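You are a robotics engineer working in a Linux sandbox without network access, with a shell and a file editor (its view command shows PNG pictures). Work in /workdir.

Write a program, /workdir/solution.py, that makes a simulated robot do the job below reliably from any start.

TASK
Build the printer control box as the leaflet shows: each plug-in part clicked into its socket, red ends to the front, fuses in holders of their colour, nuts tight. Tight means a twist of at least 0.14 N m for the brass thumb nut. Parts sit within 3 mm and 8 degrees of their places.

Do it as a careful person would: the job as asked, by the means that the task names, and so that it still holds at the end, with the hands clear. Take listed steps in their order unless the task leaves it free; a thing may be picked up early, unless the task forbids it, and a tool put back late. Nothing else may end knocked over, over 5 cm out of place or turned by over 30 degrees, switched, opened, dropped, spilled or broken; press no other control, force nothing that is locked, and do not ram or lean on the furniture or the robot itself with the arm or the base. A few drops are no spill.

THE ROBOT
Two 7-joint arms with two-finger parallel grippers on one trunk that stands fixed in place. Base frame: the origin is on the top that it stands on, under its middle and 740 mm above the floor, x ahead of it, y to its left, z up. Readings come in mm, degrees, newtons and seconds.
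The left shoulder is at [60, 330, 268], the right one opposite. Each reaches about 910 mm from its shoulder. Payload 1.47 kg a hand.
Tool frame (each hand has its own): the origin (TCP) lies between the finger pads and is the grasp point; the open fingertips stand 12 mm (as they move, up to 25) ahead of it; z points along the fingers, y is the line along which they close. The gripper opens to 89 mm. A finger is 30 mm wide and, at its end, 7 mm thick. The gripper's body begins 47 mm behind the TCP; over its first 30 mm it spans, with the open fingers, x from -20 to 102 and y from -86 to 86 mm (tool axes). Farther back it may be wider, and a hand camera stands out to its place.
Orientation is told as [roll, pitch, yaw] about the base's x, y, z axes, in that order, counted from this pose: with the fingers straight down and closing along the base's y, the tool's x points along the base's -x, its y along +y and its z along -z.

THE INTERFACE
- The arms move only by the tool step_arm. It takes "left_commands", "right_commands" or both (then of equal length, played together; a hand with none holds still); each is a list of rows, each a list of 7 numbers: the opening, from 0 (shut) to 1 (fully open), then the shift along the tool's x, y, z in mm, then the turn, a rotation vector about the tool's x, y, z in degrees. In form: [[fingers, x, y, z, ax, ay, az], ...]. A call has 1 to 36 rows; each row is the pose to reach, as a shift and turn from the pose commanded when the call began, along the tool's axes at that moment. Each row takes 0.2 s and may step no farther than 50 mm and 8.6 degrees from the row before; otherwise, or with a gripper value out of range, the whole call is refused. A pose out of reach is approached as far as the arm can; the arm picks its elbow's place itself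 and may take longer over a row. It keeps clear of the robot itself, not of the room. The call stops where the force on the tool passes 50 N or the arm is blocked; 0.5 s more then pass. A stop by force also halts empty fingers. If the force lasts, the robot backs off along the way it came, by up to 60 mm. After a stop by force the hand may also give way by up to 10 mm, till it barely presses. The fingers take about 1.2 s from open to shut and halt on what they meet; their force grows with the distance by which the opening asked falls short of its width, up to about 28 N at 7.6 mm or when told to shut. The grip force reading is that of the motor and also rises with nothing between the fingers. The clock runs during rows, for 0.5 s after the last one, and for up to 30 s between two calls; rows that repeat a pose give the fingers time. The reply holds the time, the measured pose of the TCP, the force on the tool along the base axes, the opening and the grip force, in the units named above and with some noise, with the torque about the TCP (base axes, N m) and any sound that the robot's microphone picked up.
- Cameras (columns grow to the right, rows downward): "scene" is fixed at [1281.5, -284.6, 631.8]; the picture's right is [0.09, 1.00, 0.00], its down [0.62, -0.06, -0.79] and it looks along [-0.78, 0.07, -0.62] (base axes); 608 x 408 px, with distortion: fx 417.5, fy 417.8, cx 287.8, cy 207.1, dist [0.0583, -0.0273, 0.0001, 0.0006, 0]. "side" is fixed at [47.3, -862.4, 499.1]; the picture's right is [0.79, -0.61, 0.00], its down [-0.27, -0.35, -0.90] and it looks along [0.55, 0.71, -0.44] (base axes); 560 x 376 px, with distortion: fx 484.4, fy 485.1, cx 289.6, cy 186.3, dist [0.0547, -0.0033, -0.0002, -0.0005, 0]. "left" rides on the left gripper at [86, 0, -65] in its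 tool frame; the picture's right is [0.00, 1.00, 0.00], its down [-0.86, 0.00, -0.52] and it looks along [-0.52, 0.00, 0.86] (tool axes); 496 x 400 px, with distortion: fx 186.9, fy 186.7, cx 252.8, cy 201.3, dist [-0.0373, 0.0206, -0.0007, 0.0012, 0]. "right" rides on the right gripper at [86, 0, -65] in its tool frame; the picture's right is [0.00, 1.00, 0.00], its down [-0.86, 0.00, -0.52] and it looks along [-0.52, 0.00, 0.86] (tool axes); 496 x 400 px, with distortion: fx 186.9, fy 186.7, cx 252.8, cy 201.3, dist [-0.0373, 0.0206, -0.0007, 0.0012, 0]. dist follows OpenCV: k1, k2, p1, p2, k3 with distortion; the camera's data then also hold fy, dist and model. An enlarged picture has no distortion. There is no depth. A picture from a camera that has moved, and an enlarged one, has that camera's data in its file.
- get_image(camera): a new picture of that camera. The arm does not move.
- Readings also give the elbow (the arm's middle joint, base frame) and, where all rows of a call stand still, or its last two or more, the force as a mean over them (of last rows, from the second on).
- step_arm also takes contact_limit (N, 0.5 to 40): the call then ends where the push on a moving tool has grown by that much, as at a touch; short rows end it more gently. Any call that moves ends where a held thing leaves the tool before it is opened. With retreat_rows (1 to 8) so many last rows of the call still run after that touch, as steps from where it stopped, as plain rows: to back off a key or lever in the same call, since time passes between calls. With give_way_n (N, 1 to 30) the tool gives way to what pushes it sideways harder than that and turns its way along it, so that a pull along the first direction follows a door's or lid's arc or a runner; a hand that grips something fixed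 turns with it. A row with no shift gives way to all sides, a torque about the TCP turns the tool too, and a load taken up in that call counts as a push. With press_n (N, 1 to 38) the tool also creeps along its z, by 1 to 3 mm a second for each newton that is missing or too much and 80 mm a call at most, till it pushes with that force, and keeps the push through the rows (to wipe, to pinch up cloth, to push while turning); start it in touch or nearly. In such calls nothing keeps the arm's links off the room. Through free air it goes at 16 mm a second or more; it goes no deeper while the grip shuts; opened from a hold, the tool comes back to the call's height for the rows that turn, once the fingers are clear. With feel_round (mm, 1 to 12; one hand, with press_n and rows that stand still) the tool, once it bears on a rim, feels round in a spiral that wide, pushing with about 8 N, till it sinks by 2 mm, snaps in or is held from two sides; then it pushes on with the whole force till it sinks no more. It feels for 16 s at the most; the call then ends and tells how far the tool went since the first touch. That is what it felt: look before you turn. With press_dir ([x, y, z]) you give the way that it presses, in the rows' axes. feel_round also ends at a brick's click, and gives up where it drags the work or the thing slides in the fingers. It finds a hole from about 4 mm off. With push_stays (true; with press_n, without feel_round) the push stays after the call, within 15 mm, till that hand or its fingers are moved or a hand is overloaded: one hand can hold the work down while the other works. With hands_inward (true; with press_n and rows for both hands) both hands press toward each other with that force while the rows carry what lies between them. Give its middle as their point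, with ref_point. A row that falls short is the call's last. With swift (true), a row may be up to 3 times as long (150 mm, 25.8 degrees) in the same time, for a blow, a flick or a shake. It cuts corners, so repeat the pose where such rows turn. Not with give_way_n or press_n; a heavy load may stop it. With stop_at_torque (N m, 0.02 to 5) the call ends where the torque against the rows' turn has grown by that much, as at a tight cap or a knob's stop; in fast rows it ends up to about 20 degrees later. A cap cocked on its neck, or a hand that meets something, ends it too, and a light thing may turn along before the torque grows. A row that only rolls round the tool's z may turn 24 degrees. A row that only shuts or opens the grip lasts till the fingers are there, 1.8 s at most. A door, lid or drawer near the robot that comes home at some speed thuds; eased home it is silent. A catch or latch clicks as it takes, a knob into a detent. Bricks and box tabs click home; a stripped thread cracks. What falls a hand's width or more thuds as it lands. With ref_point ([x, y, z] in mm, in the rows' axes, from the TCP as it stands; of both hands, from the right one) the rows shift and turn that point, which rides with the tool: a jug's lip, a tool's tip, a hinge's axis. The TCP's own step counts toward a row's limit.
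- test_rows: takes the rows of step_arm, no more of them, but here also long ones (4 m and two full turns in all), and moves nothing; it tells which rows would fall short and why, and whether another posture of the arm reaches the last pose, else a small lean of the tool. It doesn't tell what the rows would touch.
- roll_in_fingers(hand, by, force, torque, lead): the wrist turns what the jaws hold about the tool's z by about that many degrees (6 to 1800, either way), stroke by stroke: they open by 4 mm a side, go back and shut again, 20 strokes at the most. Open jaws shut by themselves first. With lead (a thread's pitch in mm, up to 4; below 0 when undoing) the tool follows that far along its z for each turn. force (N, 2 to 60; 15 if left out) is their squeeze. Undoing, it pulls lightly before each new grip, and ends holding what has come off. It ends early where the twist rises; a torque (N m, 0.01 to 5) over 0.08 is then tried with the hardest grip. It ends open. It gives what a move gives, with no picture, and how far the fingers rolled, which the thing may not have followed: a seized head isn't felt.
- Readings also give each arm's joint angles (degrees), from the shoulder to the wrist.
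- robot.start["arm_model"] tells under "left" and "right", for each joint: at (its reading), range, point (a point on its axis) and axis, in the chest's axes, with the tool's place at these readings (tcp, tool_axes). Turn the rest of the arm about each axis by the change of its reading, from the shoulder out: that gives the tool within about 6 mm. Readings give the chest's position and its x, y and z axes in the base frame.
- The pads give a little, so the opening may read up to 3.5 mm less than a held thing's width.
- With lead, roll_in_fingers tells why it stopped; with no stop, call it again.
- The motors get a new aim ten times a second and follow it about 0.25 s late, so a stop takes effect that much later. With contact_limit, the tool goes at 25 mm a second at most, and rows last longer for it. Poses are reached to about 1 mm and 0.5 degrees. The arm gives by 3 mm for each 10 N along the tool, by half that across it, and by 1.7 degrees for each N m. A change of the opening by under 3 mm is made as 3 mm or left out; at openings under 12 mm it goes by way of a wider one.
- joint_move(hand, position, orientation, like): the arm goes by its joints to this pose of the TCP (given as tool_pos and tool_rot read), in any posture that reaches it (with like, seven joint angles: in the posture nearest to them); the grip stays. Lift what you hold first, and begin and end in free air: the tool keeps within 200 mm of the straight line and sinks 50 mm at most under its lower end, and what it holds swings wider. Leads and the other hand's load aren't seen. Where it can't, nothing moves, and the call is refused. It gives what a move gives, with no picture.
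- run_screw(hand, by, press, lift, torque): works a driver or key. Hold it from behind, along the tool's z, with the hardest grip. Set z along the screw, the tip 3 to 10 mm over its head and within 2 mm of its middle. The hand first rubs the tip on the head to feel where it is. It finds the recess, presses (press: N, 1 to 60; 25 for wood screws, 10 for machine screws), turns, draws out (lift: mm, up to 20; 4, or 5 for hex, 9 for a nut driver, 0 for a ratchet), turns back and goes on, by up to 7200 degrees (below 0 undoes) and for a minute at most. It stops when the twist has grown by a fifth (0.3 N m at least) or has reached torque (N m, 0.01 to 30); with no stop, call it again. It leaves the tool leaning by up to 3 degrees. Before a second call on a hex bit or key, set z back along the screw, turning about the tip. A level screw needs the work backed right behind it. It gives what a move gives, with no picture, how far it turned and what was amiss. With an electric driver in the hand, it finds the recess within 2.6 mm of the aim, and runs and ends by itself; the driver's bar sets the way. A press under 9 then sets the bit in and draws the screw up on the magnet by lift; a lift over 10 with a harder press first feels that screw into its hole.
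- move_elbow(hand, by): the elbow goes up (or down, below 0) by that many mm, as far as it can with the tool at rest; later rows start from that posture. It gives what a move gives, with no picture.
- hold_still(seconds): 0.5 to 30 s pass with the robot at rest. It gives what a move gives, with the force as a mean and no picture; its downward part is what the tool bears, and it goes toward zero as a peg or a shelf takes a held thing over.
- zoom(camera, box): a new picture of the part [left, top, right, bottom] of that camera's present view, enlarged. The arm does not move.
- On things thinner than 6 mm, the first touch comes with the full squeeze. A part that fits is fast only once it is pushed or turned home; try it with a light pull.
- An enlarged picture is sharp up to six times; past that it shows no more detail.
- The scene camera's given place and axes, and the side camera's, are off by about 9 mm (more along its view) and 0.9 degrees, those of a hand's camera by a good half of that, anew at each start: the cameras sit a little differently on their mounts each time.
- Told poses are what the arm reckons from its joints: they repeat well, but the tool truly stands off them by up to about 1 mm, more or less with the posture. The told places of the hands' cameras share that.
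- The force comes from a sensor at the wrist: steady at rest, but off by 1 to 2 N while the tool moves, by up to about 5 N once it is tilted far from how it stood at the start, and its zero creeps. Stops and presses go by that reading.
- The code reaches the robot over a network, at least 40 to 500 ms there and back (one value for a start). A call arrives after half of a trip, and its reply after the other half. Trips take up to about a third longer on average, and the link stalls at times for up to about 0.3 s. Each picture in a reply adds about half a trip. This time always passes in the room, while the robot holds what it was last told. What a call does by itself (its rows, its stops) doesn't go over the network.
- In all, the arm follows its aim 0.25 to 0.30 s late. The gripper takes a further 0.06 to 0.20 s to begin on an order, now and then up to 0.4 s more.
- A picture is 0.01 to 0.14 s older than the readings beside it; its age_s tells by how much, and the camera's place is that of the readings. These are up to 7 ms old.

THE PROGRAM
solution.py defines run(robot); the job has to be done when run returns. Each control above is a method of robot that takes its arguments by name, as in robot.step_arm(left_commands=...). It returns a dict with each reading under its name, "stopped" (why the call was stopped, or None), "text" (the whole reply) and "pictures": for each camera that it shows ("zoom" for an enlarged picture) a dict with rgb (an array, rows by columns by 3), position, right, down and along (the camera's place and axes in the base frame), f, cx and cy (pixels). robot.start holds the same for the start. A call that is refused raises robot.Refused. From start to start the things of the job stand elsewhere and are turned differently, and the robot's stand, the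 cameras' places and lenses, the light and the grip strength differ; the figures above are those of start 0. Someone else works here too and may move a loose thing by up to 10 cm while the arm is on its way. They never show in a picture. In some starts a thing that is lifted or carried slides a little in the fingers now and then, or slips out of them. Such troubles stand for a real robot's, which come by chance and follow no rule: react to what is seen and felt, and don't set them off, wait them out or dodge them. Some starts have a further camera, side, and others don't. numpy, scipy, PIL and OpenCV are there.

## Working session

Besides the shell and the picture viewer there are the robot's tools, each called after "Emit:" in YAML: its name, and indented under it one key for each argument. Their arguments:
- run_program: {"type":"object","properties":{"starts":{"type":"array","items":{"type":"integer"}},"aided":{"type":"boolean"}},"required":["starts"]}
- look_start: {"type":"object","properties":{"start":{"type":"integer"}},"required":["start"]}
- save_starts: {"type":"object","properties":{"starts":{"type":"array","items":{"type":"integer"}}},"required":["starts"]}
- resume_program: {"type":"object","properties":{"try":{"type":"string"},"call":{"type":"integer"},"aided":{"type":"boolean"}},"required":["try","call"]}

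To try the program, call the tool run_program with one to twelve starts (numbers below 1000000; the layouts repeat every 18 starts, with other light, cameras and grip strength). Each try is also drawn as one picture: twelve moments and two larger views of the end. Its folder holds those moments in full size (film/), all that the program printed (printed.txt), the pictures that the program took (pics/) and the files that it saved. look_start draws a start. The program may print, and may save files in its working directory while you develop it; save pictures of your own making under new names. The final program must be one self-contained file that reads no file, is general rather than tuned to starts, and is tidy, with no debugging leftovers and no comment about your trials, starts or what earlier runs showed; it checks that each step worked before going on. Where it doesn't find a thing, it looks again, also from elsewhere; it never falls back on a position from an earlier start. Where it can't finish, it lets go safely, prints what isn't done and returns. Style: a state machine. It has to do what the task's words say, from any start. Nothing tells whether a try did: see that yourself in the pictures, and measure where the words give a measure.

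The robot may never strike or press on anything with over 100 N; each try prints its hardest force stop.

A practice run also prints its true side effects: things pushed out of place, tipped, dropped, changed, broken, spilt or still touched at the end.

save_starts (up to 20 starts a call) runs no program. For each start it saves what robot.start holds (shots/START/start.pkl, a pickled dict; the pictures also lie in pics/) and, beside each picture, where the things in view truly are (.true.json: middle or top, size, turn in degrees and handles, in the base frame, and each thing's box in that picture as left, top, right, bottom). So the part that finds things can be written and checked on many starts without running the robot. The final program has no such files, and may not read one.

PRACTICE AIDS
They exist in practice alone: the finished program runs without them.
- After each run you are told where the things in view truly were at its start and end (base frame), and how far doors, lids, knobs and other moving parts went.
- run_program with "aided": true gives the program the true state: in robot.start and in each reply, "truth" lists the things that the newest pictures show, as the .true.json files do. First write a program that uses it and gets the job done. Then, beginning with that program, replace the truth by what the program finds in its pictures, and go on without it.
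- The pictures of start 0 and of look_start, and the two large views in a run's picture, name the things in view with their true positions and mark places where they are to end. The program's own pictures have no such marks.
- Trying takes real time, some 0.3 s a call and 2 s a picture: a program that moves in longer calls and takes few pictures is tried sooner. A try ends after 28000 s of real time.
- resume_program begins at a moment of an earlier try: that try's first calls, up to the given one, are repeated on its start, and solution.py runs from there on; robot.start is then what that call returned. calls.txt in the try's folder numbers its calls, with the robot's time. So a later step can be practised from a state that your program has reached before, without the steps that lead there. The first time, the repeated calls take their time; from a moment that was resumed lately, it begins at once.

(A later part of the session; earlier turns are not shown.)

View /tmp/o1.png

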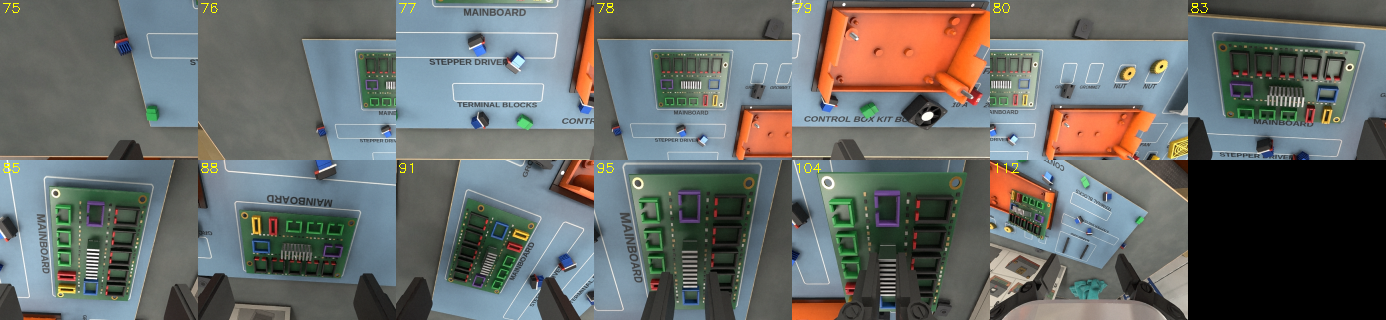

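```bash
cd /workdir && md5sum solution.py && wc -l src/*.py && ls runs | tail -30
```

```text
d886b843035e65873de8e705d3812227  solution.py
   109 src/a_base.py
    91 src/b_kin.py
   148 src/c_shapes.py
   129 src/d_models.py
   166 src/e_vision.py
    98 src/f_colour.py
   102 src/g_boxes.py
   104 src/g_kinds.py
   161 src/h_search.py
   220 src/j_arm.py
    83 src/k_find.py
   290 src/l_bench.py
    95 src/m_eyes.py
   288 src/n_plan.py
   175 src/o_hands.py
   256 src/p_job.py
  2515 total
028_start234
028_start238
028_start241
028_start251
029_start251
030_start251
031_start251
032_start3602
032_start3603
032_start3605
032_start3607
032_start3608
032_start3610
032_start3611
032_start3612
032_start3613
032_start3614
032_start3617
033_start5400
033_start5401
033_start5402
033_start5403
033_start5404
033_start5406
033_start5408
033_start5409
033_start5411
033_start5415
033_start5416
033_start5417
```

```bash
cd /workdir && cat src/j_arm.py
```

```text
# ----------------------------------------------------------------------------
# Moving one arm
# ----------------------------------------------------------------------------
OUTWARD_BEND = 0.49  # how far the loaded arm gives outward for each millimetre that it gives upward


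class Arm:
    """One arm with its hand and camera; poses are those of the TCP in the base frame."""

    def __init__(self, robot, side):
        self.robot, self.side = robot, side
        self.kinematics = Kinematics(robot.start, side)
        self.readings = dict(robot.start)
        self.lens = {name: value for name, value in robot.start["pictures"][side].items() if name != "rgb"}
        self.picture_size = np.array(robot.start["pictures"][side]["rgb"].shape[1::-1])
        self.mount = inverse(self.tool) @ told_pose(self.lens)
        self.aim = self.tool
        self.opening = FULL_OPENING
        self.correction = np.eye(4)  # from the camera's told pose to its true one
        self.load = None  # boxes of what the hand holds, in the tool's frame
        self.idle_force = np.zeros(3)  # what the wrist read when it last touched nothing
        self.stopped = None
        self.clicked = False

    def reading(self, name):
        return np.array(self.readings[f"{self.side}_{name}"], float)

    @property
    def tool(self):
        rotation = Rotation.from_euler("xyz", self.reading("tool_rot"), degrees=True)
        return pose(self.reading("tool_pos"), rotation.as_matrix() @ DOWN)

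    @property
    def joints(self):
        return self.reading("joint angles")

    @property
    def width(self):
        return float(self.reading("grip_width"))

    @property
    def force(self):
        return self.reading("contact_force")

    def outward(self, T):
        return (T[:3, 3] - self.kinematics.shoulder) * (1, 1, 0)

    def call(self, control, **arguments):
        try:
            reply = getattr(self.robot, control)(**arguments)
        except self.robot.Refused as refusal:
            raise Setback(f"{control} was refused: {refusal}") from refusal
        self.readings.update(reply)
        self.stopped = reply.get("stopped")
        self.clicked |= bool(re.search("heard:.*(snap|click)", reply["text"]))
        return reply

    def play(self, poses, **options):
        """Runs the poses as rows; whether they ran to their end."""
        for first in range(0, len(poses), 36):
            batch, back = poses[first:first + 36], inverse(self.aim)
            steps = [back @ T for T in batch]
            rows = [[float(v) for v in (self.opening / FULL_OPENING, *s[:3, 3], *turn_vector(s[:3, :3]))]
                    for s in steps]
            self.call("step_arm", **{f"{self.side}_commands": rows}, **options)
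            astray = distance(self.tool, batch[-1]) > 12 or angle_between(self.tool, batch[-1]) > 4
            self.aim = self.tool if self.stopped or astray or "press_n" in options else batch[-1]
            if self.stopped or astray:
                return False
        return True

    def line(self, *goals, stride=40.0, rest=0, **options):
        """Goes straight through the goals; whether it got there."""
        poses = [self.aim]
        for goal in goals:
            start = poses[-1]
            count = int(max(distance(start, goal) / stride, angle_between(start, goal) / 8.0)) + 1
            poses += [between(start, goal, (k + 1) / count) for k in range(count)]
        return self.play(poses[1:] + poses[-1:] * rest, **options)

    def shift(self, offset, **options):
        return self.line(shifted(self.aim, offset), **options)

    def approach(self, goal, way, heights, touch=3.5):
        """Closes in on a goal leg by leg, taking out what the joints' friction leaves; how far short the tool ends."""
        self.idle_force, bias = self.force, np.zeros(3)
        for height in heights:
            wanted = shifted(goal, height * way)
            stride = np.clip(distance(wanted, self.aim) / 6, 1, 4)
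            if not self.line(shifted(wanted, bias), stride=stride, contact_limit=touch):
                break
            bias += 0.6 * (wanted[:3, 3] - self.tool[:3, 3])
        return (self.tool[:3, 3] - goal[:3, 3]) @ way

    def press(self, force, path=()):
        """Pushes down gently, either sliding along a level path or giving way to all sides."""
        options = {"press_n": float(max(force + self.idle_force[2], 1)), "press_dir": (-self.aim[2, :3]).tolist()}
        if len(path):
            self.play([pose((x, y, self.aim[2, 3]), self.aim[:3, :3]) for x, y, _ in path], **options)
        else:
            self.play([self.aim] * 6, give_way_n=1.5, **options)

    def bear(self, force):
        """Bears straight down on what the tool rests on; the aim moves aslant, as the loaded arm bends outward."""
        way = unit(-EZ - OUTWARD_BEND * unit(self.outward(self.aim)))
        relieved = shifted(self.aim, 0.3 * (self.force - self.idle_force) * (1, 1, 0))
        push = np.clip(-(force * EZ + self.idle_force) @ way, 1, 38)
        self.play([relieved] * 6, press_n=float(push), press_dir=(way @ self.aim[:3, :3]).tolist())

    def set_opening(self, opening):
        opening = float(np.clip(opening, 0, FULL_OPENING))
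        if abs(opening - self.opening) > 0.5:
            self.opening = opening
            self.play([self.aim])

    def swing_to(self, goal, joints, halvings=3):
        """Turns the joints evenly into a posture, in pieces along which the tool keeps near a straight line."""
        postures = np.linspace(self.joints, joints, 9)
        tools = self.kinematics.chain(postures)[2]
        bulge = tools[:, :3, 3] - np.linspace(tools[0, :3, 3], tools[-1, :3, 3], 9)
        if not halvings or (np.abs(bulge).max() < 100 and bulge[:, 2].min() > -35):
            rotation = Rotation.from_matrix(goal[:3, :3] @ DOWN).as_euler("xyz", degrees=True)
            try:
                self.call("joint_move", hand=self.side, position=goal[:3, 3].tolist(), orientation=rotation.tolist(),
                          like=joints.tolist())
            except Setback:
                if not halvings:
                    if not self.line(goal, stride=20):
                        raise
                    return
            else:
                self.aim = self.tool if self.stopped or distance(self.tool, goal) > 4 else goal
                if self.aim is not goal:
                    raise Setback(f"the arm did not get there: {self.stopped}")
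                return
        self.swing_to(tools[4], postures[4], halvings - 1)
        self.swing_to(goal, joints, halvings - 1)

    def fold_away(self):
        """Raises the forearm, which leaves the upper arm where it stands."""
        postures = self.joints + np.arange(0, 100, 5.0)[:, None] * np.array([0, 0, 0, -1, 0, 1, 0])
        low, high = self.kinematics.limits.T
        postures = np.clip(postures, low + 8, high - [8, 8, 8, 8, 8, 50, 8])
        postures[:, :3] = self.joints[:3]
        points, _, tools = self.kinematics.chain(postures)
        best = np.argmax(np.minimum(points[:, 4, 2] - points[:, 3, 2], 300))
        self.swing_to(tools[best], postures[best])

    def bulk(self):
        hand = hand_boxes(self.width)
        return hand if self.load is None else Boxes.join([hand, self.load])

    def raised(self, T, level):
        """T lifted to a level, and drawn toward the middle of the arm's reach."""
        outward = self.outward(T)
        drift = np.interp(np.linalg.norm(outward), (200, 300, 620, 800), (0.5, 0, 0, -0.6))
        return shifted(T, max(level - T[2, 3], 0) * (EZ + drift * unit(outward)))

    def sweep_is_clear(self, start, end, obstacles, margin):
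        count = int(np.abs(end - start) @ [1, 1, 0.7, 0.7, 0.4, 0.4, 0.2] / 3) + 2
        points, _, tools = self.kinematics.chain(np.linspace(start, end, count))
        bulk = self.bulk()
        hand_gaps = (bulk.at(tools[k]).clearance(obstacles, enough=margin + 1)[0] for k in range(-1, count - 1))
        link_gaps = (link_boxes(points[k]).clearance(obstacles, enough=1.0)[0] for k in range(2, count - 1, 3))
        return all(gap > margin for gap in hand_gaps) and all(gap > -25 for gap in link_gaps)

    def route(self, start, start_joints, goal, joints, obstacles, margin):
        """The lowest pair of poses over start and goal between which the arm swings freely."""
        low, high = sorted((start[2, 3], goal[2, 3]))
        levels = [low + rise for rise in (0, 30, 70) if low + rise < high]
        for level in levels + [high + rise for rise in (0, 25, 50, 90, 150)]:
            ends = [self.raised(T, level) for T in (start, goal)]
            postures, reached = self.kinematics.solve(ends, np.array([start_joints, joints]), margin=1.0)
            if not reached[0]:
                ends[0], postures[0] = start, start_joints
            alike = np.abs(postures[1] - joints)[::2].max() < 35
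            if reached[1] and alike and self.sweep_is_clear(*postures, obstacles, margin):
                return (*ends, postures[1], goal)
        return None

    def travel(self, goal, obstacles, like):
        """Rises as far as needed, swings over into a posture like the given one and comes down on the goal."""
        seeds = [like, self.kinematics.elbow_up(goal[None])[0]]
        postures, reached = self.kinematics.solve([goal, goal], seeds, rounds=20, margin=4.0)
        if not reached.any():
            raise Setback("the pose is out of reach")
        joints = postures[np.argmax(reached)]
        halfway = np.array([0, 0, 0, 115, 0, 65, 0]) + (self.joints + joints) / 2 * [1, 0, 0, 0, 0, 0, 1]
        via = self.kinematics.chain(halfway)[2][0]
        stops = [(self.aim, self.joints), (via, halfway), (goal, joints)]
        for margin, path in ((10, stops[::2]), (10, stops), (2, stops[::2]), (2, stops), (-8, stops)):
            legs = [self.route(*a, *b, obstacles, margin) for a, b in zip(path, path[1:])]
            if all(legs):
                break
        else:
            raise Setback("there is no clear way")
        for over_start, over_end, posture, end in legs:
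            if distance(over_start, self.aim) > 1 and not self.line(over_start):
                raise Setback(f"the arm could not rise: {self.stopped}")
            self.swing_to(over_end, posture)
            if distance(over_end, end) > 1 and not self.line(end, contact_limit=8):
                raise Setback(f"the arm could not come down: {self.stopped}")

    def look(self, points, border=4.0):
        """An enlarged picture of the hand's camera that takes in the points."""
        lens, size = self.lens, self.picture_size
        local = apply(inverse(self.tool @ self.mount @ self.correction), points)
        depth = np.maximum(local[:, 2:], 20)
        flat = np.clip(local[:, :2] / depth, -1.4, 1.4)
        squared = np.minimum(np.sum(flat**2, 1, keepdims=True), 2.0)
        k1, k2 = lens.get("dist", (0, 0))[:2]
        pixels = (lens["cx"], lens["cy"]) + lens["f"] * flat * (1 + k1 * squared + k2 * squared**2)
        low, high = (pixels - lens["f"] * border / depth).min(0), (pixels + lens["f"] * border / depth).max(0)
        half = size / 2 * np.clip(np.max((high - low) / size), 1 / 6, 1)
        middle = np.clip((low + high) / 2, half, size - half)
        box = [int(round(v)) for v in (*(middle - half), *(middle + half))]
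        picture = self.call("zoom", camera=self.side, box=box)["pictures"]["zoom"]
        return View(picture, self.correction, told_pose(picture) @ inverse(self.mount), self.width)
```

```bash
cd /workdir && cat src/o_hands.py
```

```text
# ----------------------------------------------------------------------------
# Handling: taking a part, setting it down, fitting it and pushing it home
# ----------------------------------------------------------------------------
WORLD = np.eye(4)
SPIRAL = np.array([min(k / 12, 1, (22 - k) / 3) * turn(EZ, 45 * k) @ EX for k in range(1, 23)])  # out and back in
SLIDES = lattice((0,), (0,), (-1.5, -3, -5, -8))
TILTS = (0, -8, 8, -18, 18)
THREAD_LEAD = 0.8
NUT_TORQUE = 0.22  # N m; tight is 0.14


class Hands:
    def __init__(self, arm, bench):
        self.arm, self.bench = arm, bench
        self.held = None  # the part between the fingers
        self.grasp = None  # the tool in its frame
        self.width = 0.0

    def rise(self, by=HOVER):
        self.arm.shift(by * way_out(self.arm.aim), stride=10)

    def refind(self, thing, shifts=(3, 3, 0.3), turns=(1, 1, 3)):
        """Moves a part to where one more picture shows it; whether it does."""
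        view = self.arm.look(thing.corners, 10)
        self.bench.screen([view], [thing])
        prior = doubts(thing.pose, WORLD, shifts, turns)
        found, edges = fit_edges(thing.kind.shape, thing.pose, [view], (8,) + REACHES, prior, thing.pose)
        thing.score = edges + 0.5 * Clues(view, self.bench.ground, thing.kind, thing.middle, 0).colour_score(found)
        if edges < 0.22 or thing.score < FOUND - 0.1:
            return False
        thing.pose = found
        return True

    def refind_host(self, place):
        host = place.carrier
        view = self.arm.look(host.corners, 4)
        others = [thing.boxes.grown(0.5) for thing in self.bench.things if thing is not host]
        view.screens = Boxes.join([view.hand.grown(1), *others] + [self.bench.box.boxes] * (host is not self.bench.box))
        prior = doubts(host.pose, WORLD, (2, 2, 0.4), (0.1, 0.1, 1))
        starts = [shifted(host.pose, 1.2 * way) for way in (0 * EX, EX, -EX, EY, -EY)]
        found, host.score = best_fit(fit_edges(host.kind.shape, T, [view], REACHES, prior, host.pose) for T in starts)
        if host.score > 0.3:
            host.pose = found

    def grip(self, thing, move):
        arm, tool = self.arm, thing.pose @ move.grasp
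        out, tips = way_out(tool), apply(tool, fingertip(move.opening) * EZ)
        top = np.max((thing.corners - tips) @ out) + PAD_HALF_WIDTH * abs(tool[2, 0])
        grazing = hand_boxes(move.opening, move.width).at(tool).clearance(self.bench.floor, -1.5 * out[None])[0] < 0
        short = arm.approach(tool, out, (np.clip(top + 2, 7, HOVER - 4), 3, -2.5 * grazing))
        if short > 3:
            raise Setback(f"the fingers met something {short:.0f} mm above their grasp")
        if arm.stopped:
            arm.shift((0.7 + fingertip(max(move.width, 18)) - fingertip(max(move.opening, 18))) * out)
        arm.set_opening(0)
        self.held, self.width = thing, move.width
        self.grasp = move.grasp @ pose(apply(inverse(tool), arm.tool[:3, 3]) * (1, 0, 1))
        if not self.holds():
            self.bench.mistaken.append(thing)
            raise Lost("the fingers shut on nothing")
        if move.place and not self.holds_squarely():
            self.let_go()
            raise Setback("the fingers did not shut on the part as planned")

    def holds(self):
        return self.arm.width > 2

    def holds_squarely(self):
        return -3.5 < self.arm.width - self.width < 1.8

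    def study_hold(self):
        """Measures how the part sits in the fingers; it may have slid down or tilted."""
        arm, thing = self.arm, self.held
        thing.pose = arm.tool @ inverse(self.grasp)
        if not self.holds():
            raise Lost("the part has slipped out of the fingers")
        view = arm.look(thing.corners, 7)
        expected, pads = view.tool @ inverse(self.grasp), view.tool @ pose((0, 0, fingertip(arm.width) - 4))

        def fit(T, sag, handicap):
            prior = doubts(T, view.tool, (2, 2, sag), (0.3, 8, 0.3))
            found, score = fit_edges(thing.kind.shape, T, [view], (8, 6) + REACHES, prior, T)
            return found, score - handicap

        tilted = [pads @ pose(axes=turn(EY, tilt)) @ inverse(pads) @ expected for tilt in TILTS]
        fits = [fit(shifted(T, slide), 3, 0.08) for slide in SLIDES for T in tilted]
        thing.pose, thing.score = best_fit(fits + [fit(expected, 0.3, 0)])
        if thing.score > 0.2:
            self.grasp = inverse(thing.pose) @ view.tool
        arm.load = thing.kind.boxes.at(inverse(self.grasp)).grown(0 if thing.score > 0.2 else 10)

    def lift(self):
        """Lifts the part, and draws it away from the arm's own column if it lies close to that."""
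        arm, start = self.arm, self.arm.aim
        outward = arm.outward(self.held.pose)
        close = np.linalg.norm(outward) < self.held.kind.shape.radius + 100
        arm.shift(6 * way_out(start), stride=3)
        arm.shift(HOVER * (way_out(start) + 0.6 * close * unit(outward)), stride=10)
        if self.holds() and not self.holds_squarely() and arm.force[2] < arm.idle_force[2] - 1.5:
            arm.line(start, stride=3, contact_limit=6)
            self.let_go()
            raise Setback("the fingers have caught hold of something heavier")
        self.study_hold()

    def carry(self, move, height):
        goal, obstacles = move.target @ self.grasp, self.bench.obstacles([self.held])
        if hand_boxes(self.arm.width).at(goal).clearance(obstacles)[0] < -LARGEST_DROP:
            raise Setback("the part has turned too far in the fingers")
        self.arm.travel(shifted(goal, height * EZ), obstacles, move.postures[1])
        self.study_hold()

    def let_go(self):
        """Opens the fingers as far as there is room, up to 5 mm a side."""
        arm, others = self.arm, self.bench.standing([self.held])
        self.held.pose = arm.tool @ inverse(self.grasp)
        gaps = [gap for gap in (5, 4, 3) if hand_boxes(arm.width + 2 * gap).at(arm.tool).clearance(others)[0] > 1]
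        self.held = arm.load = None
        if not arm.opening:
            arm.set_opening(opening_for(arm.width, max(gaps, default=RELEASE_GAP)))

    def insert(self, place):
        """Lowers the held part into a place; where it meets the rim, it is wiggled until it sinks in."""
        arm, joint = self.arm, place.joint
        if not self.holds_squarely() or self.held.score < 0.2:
            raise Setback("the part does not sit squarely in the fingers")
        self.refind_host(place)
        goal = place.seat_for(self.held) @ self.grasp
        rim = arm.approach(goal, EZ, (joint.mouth + 6, joint.mouth + 2, joint.mouth - 3, -4))

        def is_over(height):
            return self.holds() and not arm.clicked and arm.tool[2, 3] - goal[2, 3] > height

        for k, (force, radius) in enumerate(((3, 1.6), (4, 2.6))):
            if is_over(max(joint.inside, rim - 1.5)):
                arm.press(force, goal[:3, 3] + radius * SPIRAL)
            if is_over(joint.inside):
                self.push(joint.forces[k:k + 1])
        if not self.holds():
            raise Lost("the part has slipped out of the fingers")
        return not is_over(joint.inside)

    def push(self, forces):
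        """Pushes down harder and harder until a click is heard, and eases off."""
        self.arm.press(6)
        for force in forces:
            if not self.arm.clicked:
                self.arm.bear(force)
        self.arm.bear(1)

    def push_home(self, kind, seat, forces):
        """Pushes with shut fingers on the top of a part that stands over its seat."""
        arm, handle = self.arm, kind.handles[0]
        top = apply(seat, (*(handle.low + handle.high)[:2] / 2, handle.high[2]))
        tool = pose(top + fingertip(0) * EZ, swing(arm.aim[:3, 2], -EZ) @ arm.aim[:3, :3])
        arm.set_opening(0)
        if not -2.5 < arm.approach(tool, EZ, (13, 6, -3.5)) < 7:
            raise Setback("the fingertips did not meet the part's top where it should be")
        self.push(forces)
        self.rise()

    def tighten(self, seat):
        """Rolls the nut down its stud until the twist says that it is tight."""
        arm, lowest = self.arm, (seat @ self.grasp)[2, 3]
        for _ in range(8):
            arm.call("roll_in_fingers", hand=arm.side, by=900, force=20, torque=NUT_TORQUE, lead=THREAD_LEAD)
            arm.aim, arm.opening, height = arm.tool, arm.width, arm.tool[2, 3] - lowest
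            if not self.holds():
                raise Lost("the nut has come off its stud")
            if "rose to the torque asked for" in (arm.stopped or ""):
                return
            if height < -1:
                arm.shift(-height * EZ)
        raise Setback("the nut does not get tight")
```

```bash
cd /workdir && cat src/l_bench.py src/m_eyes.py
```

```text
# ----------------------------------------------------------------------------
# The bench: what stands where
# ----------------------------------------------------------------------------
LEAFLET_WIDTH, LEAFLET_HEIGHT, LEAFLET_LEAN = 420.0, 305.0, 28.0
SEARCH_AREA = np.array([(-510.0, -192.0), (510.0, 300.0)])  # from the box's middle
DECKS = {"mainboard": 15, "lid": 49}  # the heights at which a part comes to lie that falls onto the box
FOUND = 0.42  # the score from which a part counts as seen


def robot_boxes(shoulders):
    solids = [block("", 104, 104, (-30, 60)), block("", (-30, 85), 56, (-30, 120)), block("", 40, 40, (0, 700))]
    for x, y, _ in shoulders:
        solids.append(block("", (x - 80, x + 82), (y - 62, y + 62), (-30, 0)))
    slab = Boxes.around([block("", 100, 26, (0, 330)), block("", 126, 33, (0, 14))])
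    columns = [slab.at(pose((x, y, 0), turn(EZ, yaw))) for x, y, _ in shoulders for yaw in range(0, 180, 30)]
    return Boxes.join([Boxes.around(solids)] + columns)


@dataclass(frozen=True)
class Joint:
    """How a part goes into its seat; the heights are those of the part over the seat."""

    fit: str  # loose, snug (pushed home), snap (pushed until it clicks) or thread
    mouth: float  # where it meets the rim
    inside: float  # below this it has found the opening
    most_lean: float = 10.0  # of the tool

    @property
    def forces(self):
        """The pushes that it may take to go home; the grip can pass on the first two."""
        return {"snap": (16, 23, 31, 41), "snug": (16, 23, 31)}.get(self.fit, ())


PLUG = Joint("snap", 6.0, 3.6)
BLADES = Joint("snap", 6.5, 4.2)
HOLDER = Joint("loose", 5.5, 3.0, 60)


@dataclass(eq=False)
class Place:
    """Where a part belongs: a pose on its host."""

    step: int  # of the leaflet
    name: str
    kind: Kind
    host: object  # the box, or the place of the part that carries this one
    offset: tuple
    joint: Joint
    part: Thing = None

    @property
    def carrier(self):
        return self.host.part if isinstance(self.host, Place) else self.host

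    @property
    def pose(self):
        return self.carrier.pose @ pose(self.offset)

    def seat_for(self, thing):
        """Of the poses that a part may have here, the one nearest to its own."""
        return min((thing.kind.turned(self.pose, axes) for axes in thing.kind.symmetries),
                   key=partial(angle_between, thing.pose))

    def has(self, thing, height):
        """Whether a part stands straight in this place, at most so far above its seat."""
        seat = self.seat_for(thing)
        offset = thing.middle - apply(seat, thing.kind.shape.middle)
        rises = thing.corners[:, 2] - apply(seat, thing.kind.shape.hull)[:, 2]
        straight = angle_between(seat, thing.pose) < 9 and np.ptp(rises) < min(height + 1.2, 4.2)
        return straight and np.hypot(*offset[:2]) < 2.5 and -3 < offset[2] < height


def leaflet_places(box):
    """All places, in the leaflet's order."""
    def each(step, name, host, spots, z, joint):
        return [Place(step, name + f" {k + 1}" * (len(spots) > 1), KINDS[name], host, (*spot, z), joint)
                for k, spot in enumerate(spots)]

    def plugs(step, *names, joint=PLUG):
        return [place for name in names for place in each(step, name, board, SOCKETS[name], PCB_TOP, joint)]

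    board, = each(2, "mainboard", box, [(0, 0)], 10, Joint("loose", 6, 2, 25))
    lid, = each(8, "lid", box, [(0, 0)], 16, Joint("loose", 30, 2.5, 60))
    return [board,
            *plugs(3, "driver"),
            *plugs(4, "relay", "wifi"),
            *plugs(5, "terminal"),
            *plugs(6, "yellow fuse", "red fuse", joint=BLADES),
            *each(7, "grommet", box, NOTCHES, 24, Joint("snug", 22, 12)),
            lid,
            *each(9, "nut", box, STUDS, 48.6, Joint("thread", 12, 8, 1)),
            *each(10, "fan", lid, [(0, 0)], 33, Joint("snap", 10, 6)),
            *each(11, "guard", lid, [(0, 0)], 46.5, Joint("snap", 6.5, 4))]


class Bench:
    """The fixed things, and the parts that have been found."""

    def __init__(self, kit, shoulders):
        self.kit, self.to_kit = kit, inverse(kit)
        self.ground = None
        self.things = []
        self.box = Thing(BOX, kit)
        self.places = leaflet_places(self.box)
        self.mistaken = []  # finds that a close look did not bear out
        self.mishaps = []  # poses of the tool at which taking a part, or setting one down, has gone wrong
        board, table = block("", *BOARD.T, (-100, 0)), block("", 2400, 2400, (-300, -BOARD_THICKNESS))
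        self.floor = Boxes.around([board, table]).at(kit)
        on_board = Boxes.around(box_walls() + box_bosses() + fuse_holders() + [MAINBOARD_STAND]).at(kit)
        self.fixtures = Boxes.join([on_board, robot_boxes(shoulders)])
        self.beyond = Boxes.around([block("", 1600, (SEARCH_AREA[1, 1], 900), (-50, 70))]).at(kit)
        self.leaflet = self.leaflet_boxes(0, BOARD[1, 1], 0, 740)
        self.unexplored = Boxes.around([block("", *SEARCH_AREA.T, (0, 55))]).at(kit)

    def leaflet_boxes(self, x, y, yaw, width=LEAFLET_WIDTH):
        foot = self.kit @ pose((x, y, -BOARD_THICKNESS), turn(EZ, yaw) @ turn(EX, -LEAFLET_LEAN))
        return Boxes.around([block("", width + 16, (-1, 200), (0, LEAFLET_HEIGHT))]).at(foot)

    def standing(self, without=()):
        """All that rises above the table and the kit board."""
        parts = [thing.boxes for thing in self.things if thing not in without]
        return Boxes.join([self.fixtures, self.leaflet] + parts)

    def obstacles(self, without=()):
        unknown = [] if self.things else [self.unexplored]
        return Boxes.join([self.floor, self.beyond, self.standing(without)] + unknown)

    def of_kind(self, kind):
        return [thing for thing in self.things if thing.kind is kind]

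    def lacking(self, kind):
        return kind.count - len(self.of_kind(kind))

    def loose(self):
        return [thing for thing in self.things if all(place.part is not thing for place in self.places)]

    def free_holders(self):
        holders = [Place(0, "spare holder", None, Thing(HOLDERS, self.kit), (*at, 0), HOLDER) for at in FUSE_HOLDERS]
        return [place for place in holders
                if all(np.linalg.norm(thing.middle - apply(place.pose, 10 * EZ)) > 9 for thing in self.things)]

    def screen(self, views, without=()):
        screens = [self.standing(without), self.leaflet.grown(8), self.floor.grown(-3).only([0])]
        for view in views:
            view.screens = Boxes.join([view.hand] + screens)

    def floors(self, kind, point, leeway):
        """The levels on which a part near a point may rest."""
        top, inset, reach = self.kit[2, 3], self.ground.inset(point), leeway + kind.shape.radius
        if np.all(np.abs(apply(self.to_kit, point)[:2]) < (95, 60)):
            depths = np.arange(0, min(kind.shape.radius, 30) + 6, 4.0)
            return list(np.unique(np.maximum(point[2] - depths, top + BOX_FLOOR[2])))
        if kind.name == "mainboard":
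            return list(top + MAINBOARD_RISE - np.arange(0, 9 if inset > 0 else 21, 4.0))
        if abs(inset) > reach:
            return [top if inset > 0 else top - BOARD_THICKNESS]
        return list(top - np.arange(0, 13, 4.0))

    def at_rest(self, kind, T):
        """The pose of rest on the kit board to which T comes close, if there is one; else T."""
        settling = swing(kind.settled(T[2, :3]), T[2, :3])
        flat = kind.turned(T, settling)
        sink = apply(flat, kind.shape.hull)[:, 2].min() - self.kit[2, 3]
        return shifted(flat, -sink * EZ) if angle_between(settling, np.eye(3)) < 5 and abs(sink) < 2 else T

    def find_leaflet(self, views):
        """Its foot is where the dark table ends behind the kit board, along a line of its width."""
        points = grid(np.arange(-520, 520, 2.0), np.arange(150, 420, 2.0), -BOARD_THICKNESS)
        flat, near = apply(self.kit, points), points[..., 1] < BOARD[1, 1] + 45
        total, count = np.zeros(points.shape[:2]), np.zeros(points.shape[:2])
        for view in views:
            view.screens = Boxes.join([view.hand] + [thing.boxes.grown(3) for thing in self.of_kind(KINDS["lid"])])
            pixels = view.project(flat)
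            seen = view.shows(pixels, 3) & (self.ground.inset(view.on_level(pixels, self.kit[2, 3])) < -2)
            if seen.sum() > 500:
                seen[seen] = view.sees(flat[seen])
            if np.sum(seen & near) > 500:
                tone = sample(view.smooth, pixels)[..., 0] + 1
                total += seen * (2 * ramp(tone / np.percentile(tone[seen & near], 40), 1.15, 1.5) - 1)
                count += seen
        paper = (total / np.maximum(count, 1)).astype(np.float32)
        along = np.linspace(-0.49, 0.49, 30) * LEAFLET_WIDTH
        ends = np.array([-0.5, 0.5]) * LEAFLET_WIDTH
        probes = [(lattice(along, (3, 6)), 1), (lattice(along, (-3, -10, -20)), -1),
                  (lattice(ends * 0.985, range(4, 40, 6)), 0.2), (lattice(ends * 1.03, range(-10, 10, 6)), -0.2)]
        lines = lattice(np.arange(-200, 201, 8.0), np.arange(BOARD[1, 1], 350, 2.0), np.arange(-25, 25.1, 1.0))
        lines = lines[lines[:, 1] - LEAFLET_WIDTH / 2 * np.abs(np.sin(np.radians(lines[:, 2]))) > BOARD[1, 1]]

        def fit(lines):
            middles = lines[:, :1] + 1j * lines[:, 1:2] - complex(*points[0, 0, :2])
            ways = np.exp(1j * np.radians(lines[:, 2:]))
            cells = [((middles + ways * (offsets @ (1, 1j))) / 2, weight) for offsets, weight in probes]
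            return sum(weight * ndimage.map_coordinates(paper, [at.imag, at.real], order=0).mean(1)
                       for at, weight in cells)

        scores = np.concatenate([fit(some) for some in np.array_split(lines, 50)])
        if scores.max() > 0.8:
            self.leaflet = self.leaflet_boxes(*lines[np.argmax(scores)])

    def chart(self, views, marks):
        """A grid over the search area, and how much of each mark the views show at its points."""
        points = apply(self.kit, grid(*(np.arange(*span, 3.0) for span in SEARCH_AREA.T)))
        points[..., 2] = self.ground.level(points) + 9
        self.screen(views)
        total, count = np.zeros((2, len(marks), *points.shape[:2]))
        for view in views:
            seen = view.shows(view.project(points), 3)
            seen[seen] = view.sees(points[seen])
            bare = seen.copy()
            if "black" in marks:
                behind = view.on_level(view.project(points[seen]), points[seen][:, 2:] - 11)
                bare[seen] = view.sees(behind) & (apply(self.to_kit, behind)[:, 1] > SEARCH_AREA[0, 1])
            for window in ndimage.find_objects(seen.astype(int)):
                shares = np.maximum(self.ground.evidence(view, points[window], marks), 0)
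                if "black" in marks:
                    black = marks.index("black")
                    shares[black] = np.maximum(shares[black], self.ground.roughness(view, points[window]))
                weights = np.array([bare if mark == "black" else seen for mark in marks])
                total[(..., *window)] += shares * weights[(..., *window)]
                count += weights
        total *= ramp(self.ground.inset(points), -170, -20)
        return points, dict(zip(marks, total / np.maximum(count, min(2, len(views)))))

    def best_views(self, views, point, radius, count=4):
        """The sharpest views of a point, each from another side."""
        rim = point + radius * np.array([EX, -EX, EY, -EY, 0 * EZ])
        worth = np.array([view.sees(rim).mean() ** 3 * view.f / np.linalg.norm(view.eye - point) for view in views])
        chosen = []
        while len(chosen) < count and worth.max() > 0.1:
            chosen.append(views[np.argmax(worth)])
            worth *= [ramp(np.linalg.norm(view.eye - chosen[-1].eye), 10, 100) for view in views]
        return chosen

    def hunches(self, points, chart, radius, count):
        """Points and leeways at which to try for a part: where its mark shows most, then all over the box."""
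        chart = cv2.GaussianBlur(chart, (0, 0), radius / 8) - cv2.GaussianBlur(chart, (0, 0), radius / 3)
        for _ in range(count):
            peak = np.unravel_index(np.argmax(chart), chart.shape)
            if chart[peak] > 0.02:
                yield points[peak] + (0, 0, radius / 6 * (radius > 50)), 4 + radius / 3
            chart[np.linalg.norm(points - points[peak], axis=2) < 1.1 * radius] = 0
        decks = [DECKS[place.name] for place in self.places if place.part and place.name in DECKS]
        for point in lattice(np.linspace(-70, 70, 6), np.linspace(-39, 39, 4), decks[-1:]) if radius < 50 else ():
            yield apply(self.kit, point + 9 * EZ), 18

    def candidates(self, views, points, chart, kinds):
        """The best pose of any of these kinds for each hunch, until enough of them fit well."""
        radius = max(kind.shape.radius for kind in kinds)
        lacking, found = sum(map(self.lacking, kinds)), []
        for centre, leeway in self.hunches(points, chart, radius, lacking + 7):
            chosen = self.best_views(views, centre, 0.7 * radius)
            if chosen and sum(thing.score > FOUND + 0.2 for thing in found) < lacking:
                rivals = []
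                for kind in kinds:
                    floors = self.floors(kind, centre, leeway)
                    rivals.append(Thing(kind, *search_pose(kind, chosen, self.ground, centre, leeway, floors, 3, ())))
                best = max(rivals, key=lambda thing: thing.score)
                best.score -= self.doubt(best)
                twins = [thing for thing in found if np.linalg.norm(thing.middle - best.middle) < 0.7 * radius]
                if all(twin.score < best.score for twin in twins):
                    found = [thing for thing in found if thing not in twins] + [best]
        return found

    def doubt(self, thing):
        """What speaks against a find: that it was a mistake before, or that it runs through other parts."""
        mistakes = sum(old.kind is thing.kind and np.linalg.norm(old.middle - thing.middle) < 12
                       for old in self.mistaken)
        pierced = [other for other in self.things if thing.boxes.clearance(other.boxes, enough=1.0)[0] < -3]
        return 0.1 * mistakes + sum(1 if other.kind is thing.kind else 0.27 for other in pierced)

    def discover(self, views):
        """Adds the parts that the views show and that are still unaccounted for, the large ones first."""
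        for smallest, largest in ((50, 200), (0, 50)):
            kinds = [kind for kind in KINDS.values() if self.lacking(kind) and smallest < kind.shape.radius < largest]
            if kinds:
                points, charts = self.chart(views, sorted({kind.mark for kind in kinds}))
            for (mark, _), group in itertools.groupby(kinds, key=lambda kind: (kind.mark, kind.shape.radius > 22)):
                finds = self.candidates(views, points, charts[mark], list(group))
                for thing in sorted(finds, key=lambda thing: -thing.score):
                    if thing.score > FOUND - 0.12 and self.lacking(thing.kind):
                        self.things.append(thing)
                        near = np.linalg.norm(points - thing.middle, axis=2) < thing.kind.shape.radius + 20
                        near[near] = thing.boxes.distances(points[near]).min(1) < 4 + thing.kind.shape.radius / 10
                        for chart in charts.values():
                            chart[near] = 0
                self.screen(views)
            if smallest and kinds:
                self.find_leaflet(views)


# ----------------------------------------------------------------------------
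# Looking with the hand's camera
# ----------------------------------------------------------------------------
# (lean of the line of sight, tilt of the tool, cost)
STANCES = ((35, 0, 0), (42, 18, 8), (52, 38, 20), (62, 52, 35), (22, -12, 25), (68, 62, 60))
# (bearing from the arm's own, lean, tilt, distance)
CALIBRATION_VIEWS = ((-130, 25, 0, 230), (-70, 45, 30, 230), (-10, 15, -5, 200),
                     (20, 50, 40, 260), (70, 40, 15, 220), (130, 25, 0, 230))


def angle_apart(a, b):
    return np.abs((np.asarray(a) - b + 180) % 360 - 180)


class Eyes:
    """Takes the hand's camera to where it sees what is asked for."""

    def __init__(self, arm, bench):
        self.arm, self.bench = arm, bench

    def go_to_any(self, goals, costs, suits=lambda goal: True):
        """Goes to the cheapest goal that the arm can take and opens the fingers out of the view; the goal's index."""
        obstacles, bulk = self.bench.obstacles(), hand_boxes(FULL_OPENING, 0)
        joints, strains = self.arm.kinematics.take_up(goals, 12.0)
        order = np.argsort(np.array(costs) + 5 * strains + 0.15 * np.abs(joints - self.arm.joints).max(1))
        fit = (k for k in order if strains[k] < np.inf and bulk.at(goals[k]).clearance(obstacles)[0] > 12
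               and links_are_clear(self.arm.kinematics, joints[k], obstacles) and suits(goals[k]))
        for k in itertools.islice(fit, 5):
            try:
                self.arm.travel(goals[k], obstacles, joints[k])
                self.arm.set_opening(FULL_OPENING)
                return k
            except Setback:
                continue
        raise Setback("there is no place to look from")

    def stand_to_see(self, target, away, bearing_cost, stances=STANCES, without=()):
        choices = list(itertools.product(range(0, 360, 15), stances))
        goals = []
        for bearing, (lean, tilt, _) in choices:
            axes = turn(EZ, bearing) @ turn(EY, -tilt) @ DOWN
            eye = target + away * turn(EZ, bearing) @ turn(EY, -lean) @ EZ
            goals.append(pose(eye - axes @ CAMERA_MOUNT[:3, 3], axes))
        screens, rim = self.bench.standing(without), target + lattice((-8, 8), (-8, 8), (0,))
        hidden = [screens.hides(rim, (goal @ CAMERA_MOUNT)[:3, 3]).mean() if without else 0 for goal in goals]
        costs = [bearing_cost(bearing) + stance[2] + 150 * share for (bearing, stance), share in zip(choices, hidden)]
        return choices[self.go_to_any(goals, costs)][0]

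    def box_views(self, spin):
        kit, views = self.bench.kit, []
        outward = heading(kit[:3, 3] - self.arm.kinematics.shoulder) + spin
        for bearing, lean, tilt, away in CALIBRATION_VIEWS:
            stances = ((lean, tilt, 0), (25, 0, 30))
            self.stand_to_see(apply(kit, (0, 0, 20)), away, partial(angle_apart, outward + bearing), stances)
            views.append(self.arm.look(apply(kit, block("", 180, 110, (0, 55)).corners), 25))
        return views

    def close_views(self, thing, bearings, border):
        """Two pictures of a part from sides other than the given bearings, which are added to."""
        radius, views = thing.kind.shape.radius, []

        def sameness(bearing):
            return sum(weight * max(80 - angle_apart(bearing, used), 0)
                       for used, weight in zip(bearings[::-1], (1.5, 0.6, 0.6)))

        for _ in range(2):
            bearings.append(self.stand_to_see(thing.middle, 145 + 0.6 * radius, sameness, without=[thing]))
            views.append(self.arm.look(thing.corners, border))
        return views

    def survey_views(self, area, height, spin):
        """Pictures of an area, tile by tile, from stations along the kit board, facing its back and then its front."""
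        kit, views, size = self.bench.kit, [], area[1] - area[0]
        counts = np.ceil(size / (0.85 * height + 35))
        xs, ys = (low + (np.arange(count) + 0.5) * side / count for low, side, count in zip(area[0], size, counts))
        tiles = lattice(xs, ys, (0,))
        count = np.ceil(size[0] / (1.4 * height))
        stations = area[:, 0].mean() + 0.88 * size[0] * ((np.arange(count) + 0.5) / count - 0.5)
        shares = np.linspace(1, 0.4, 9)
        for x, facing in [(x, 1) for x in stations] + [(x, -1) for x in stations[::-1]]:
            spot = np.array([x, 0.4 * area[:, 1].mean() - 35 * facing, 0])
            goals = [kit @ pose(share * spot + height * EZ, turn(EZ, 90 * facing + spin) @ DOWN) for share in shares]
            try:
                self.go_to_any(goals, -1000 * shares, lambda goal: np.linalg.norm(self.arm.outward(goal)) > 235)
            except Setback:
                continue
            views.append(self.arm.look(apply(kit, tiles), 200))
            for tile in tiles:
                if np.linalg.norm((apply(kit, tile) - views[-1].eye)[:2]) < height + 110:
                    views.append(self.arm.look(apply(kit, block("", *(size / counts + 6), (-12, 0)).corners + tile), 0))
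        if not views:
            raise Setback("there is no place to look from")
        return views
```

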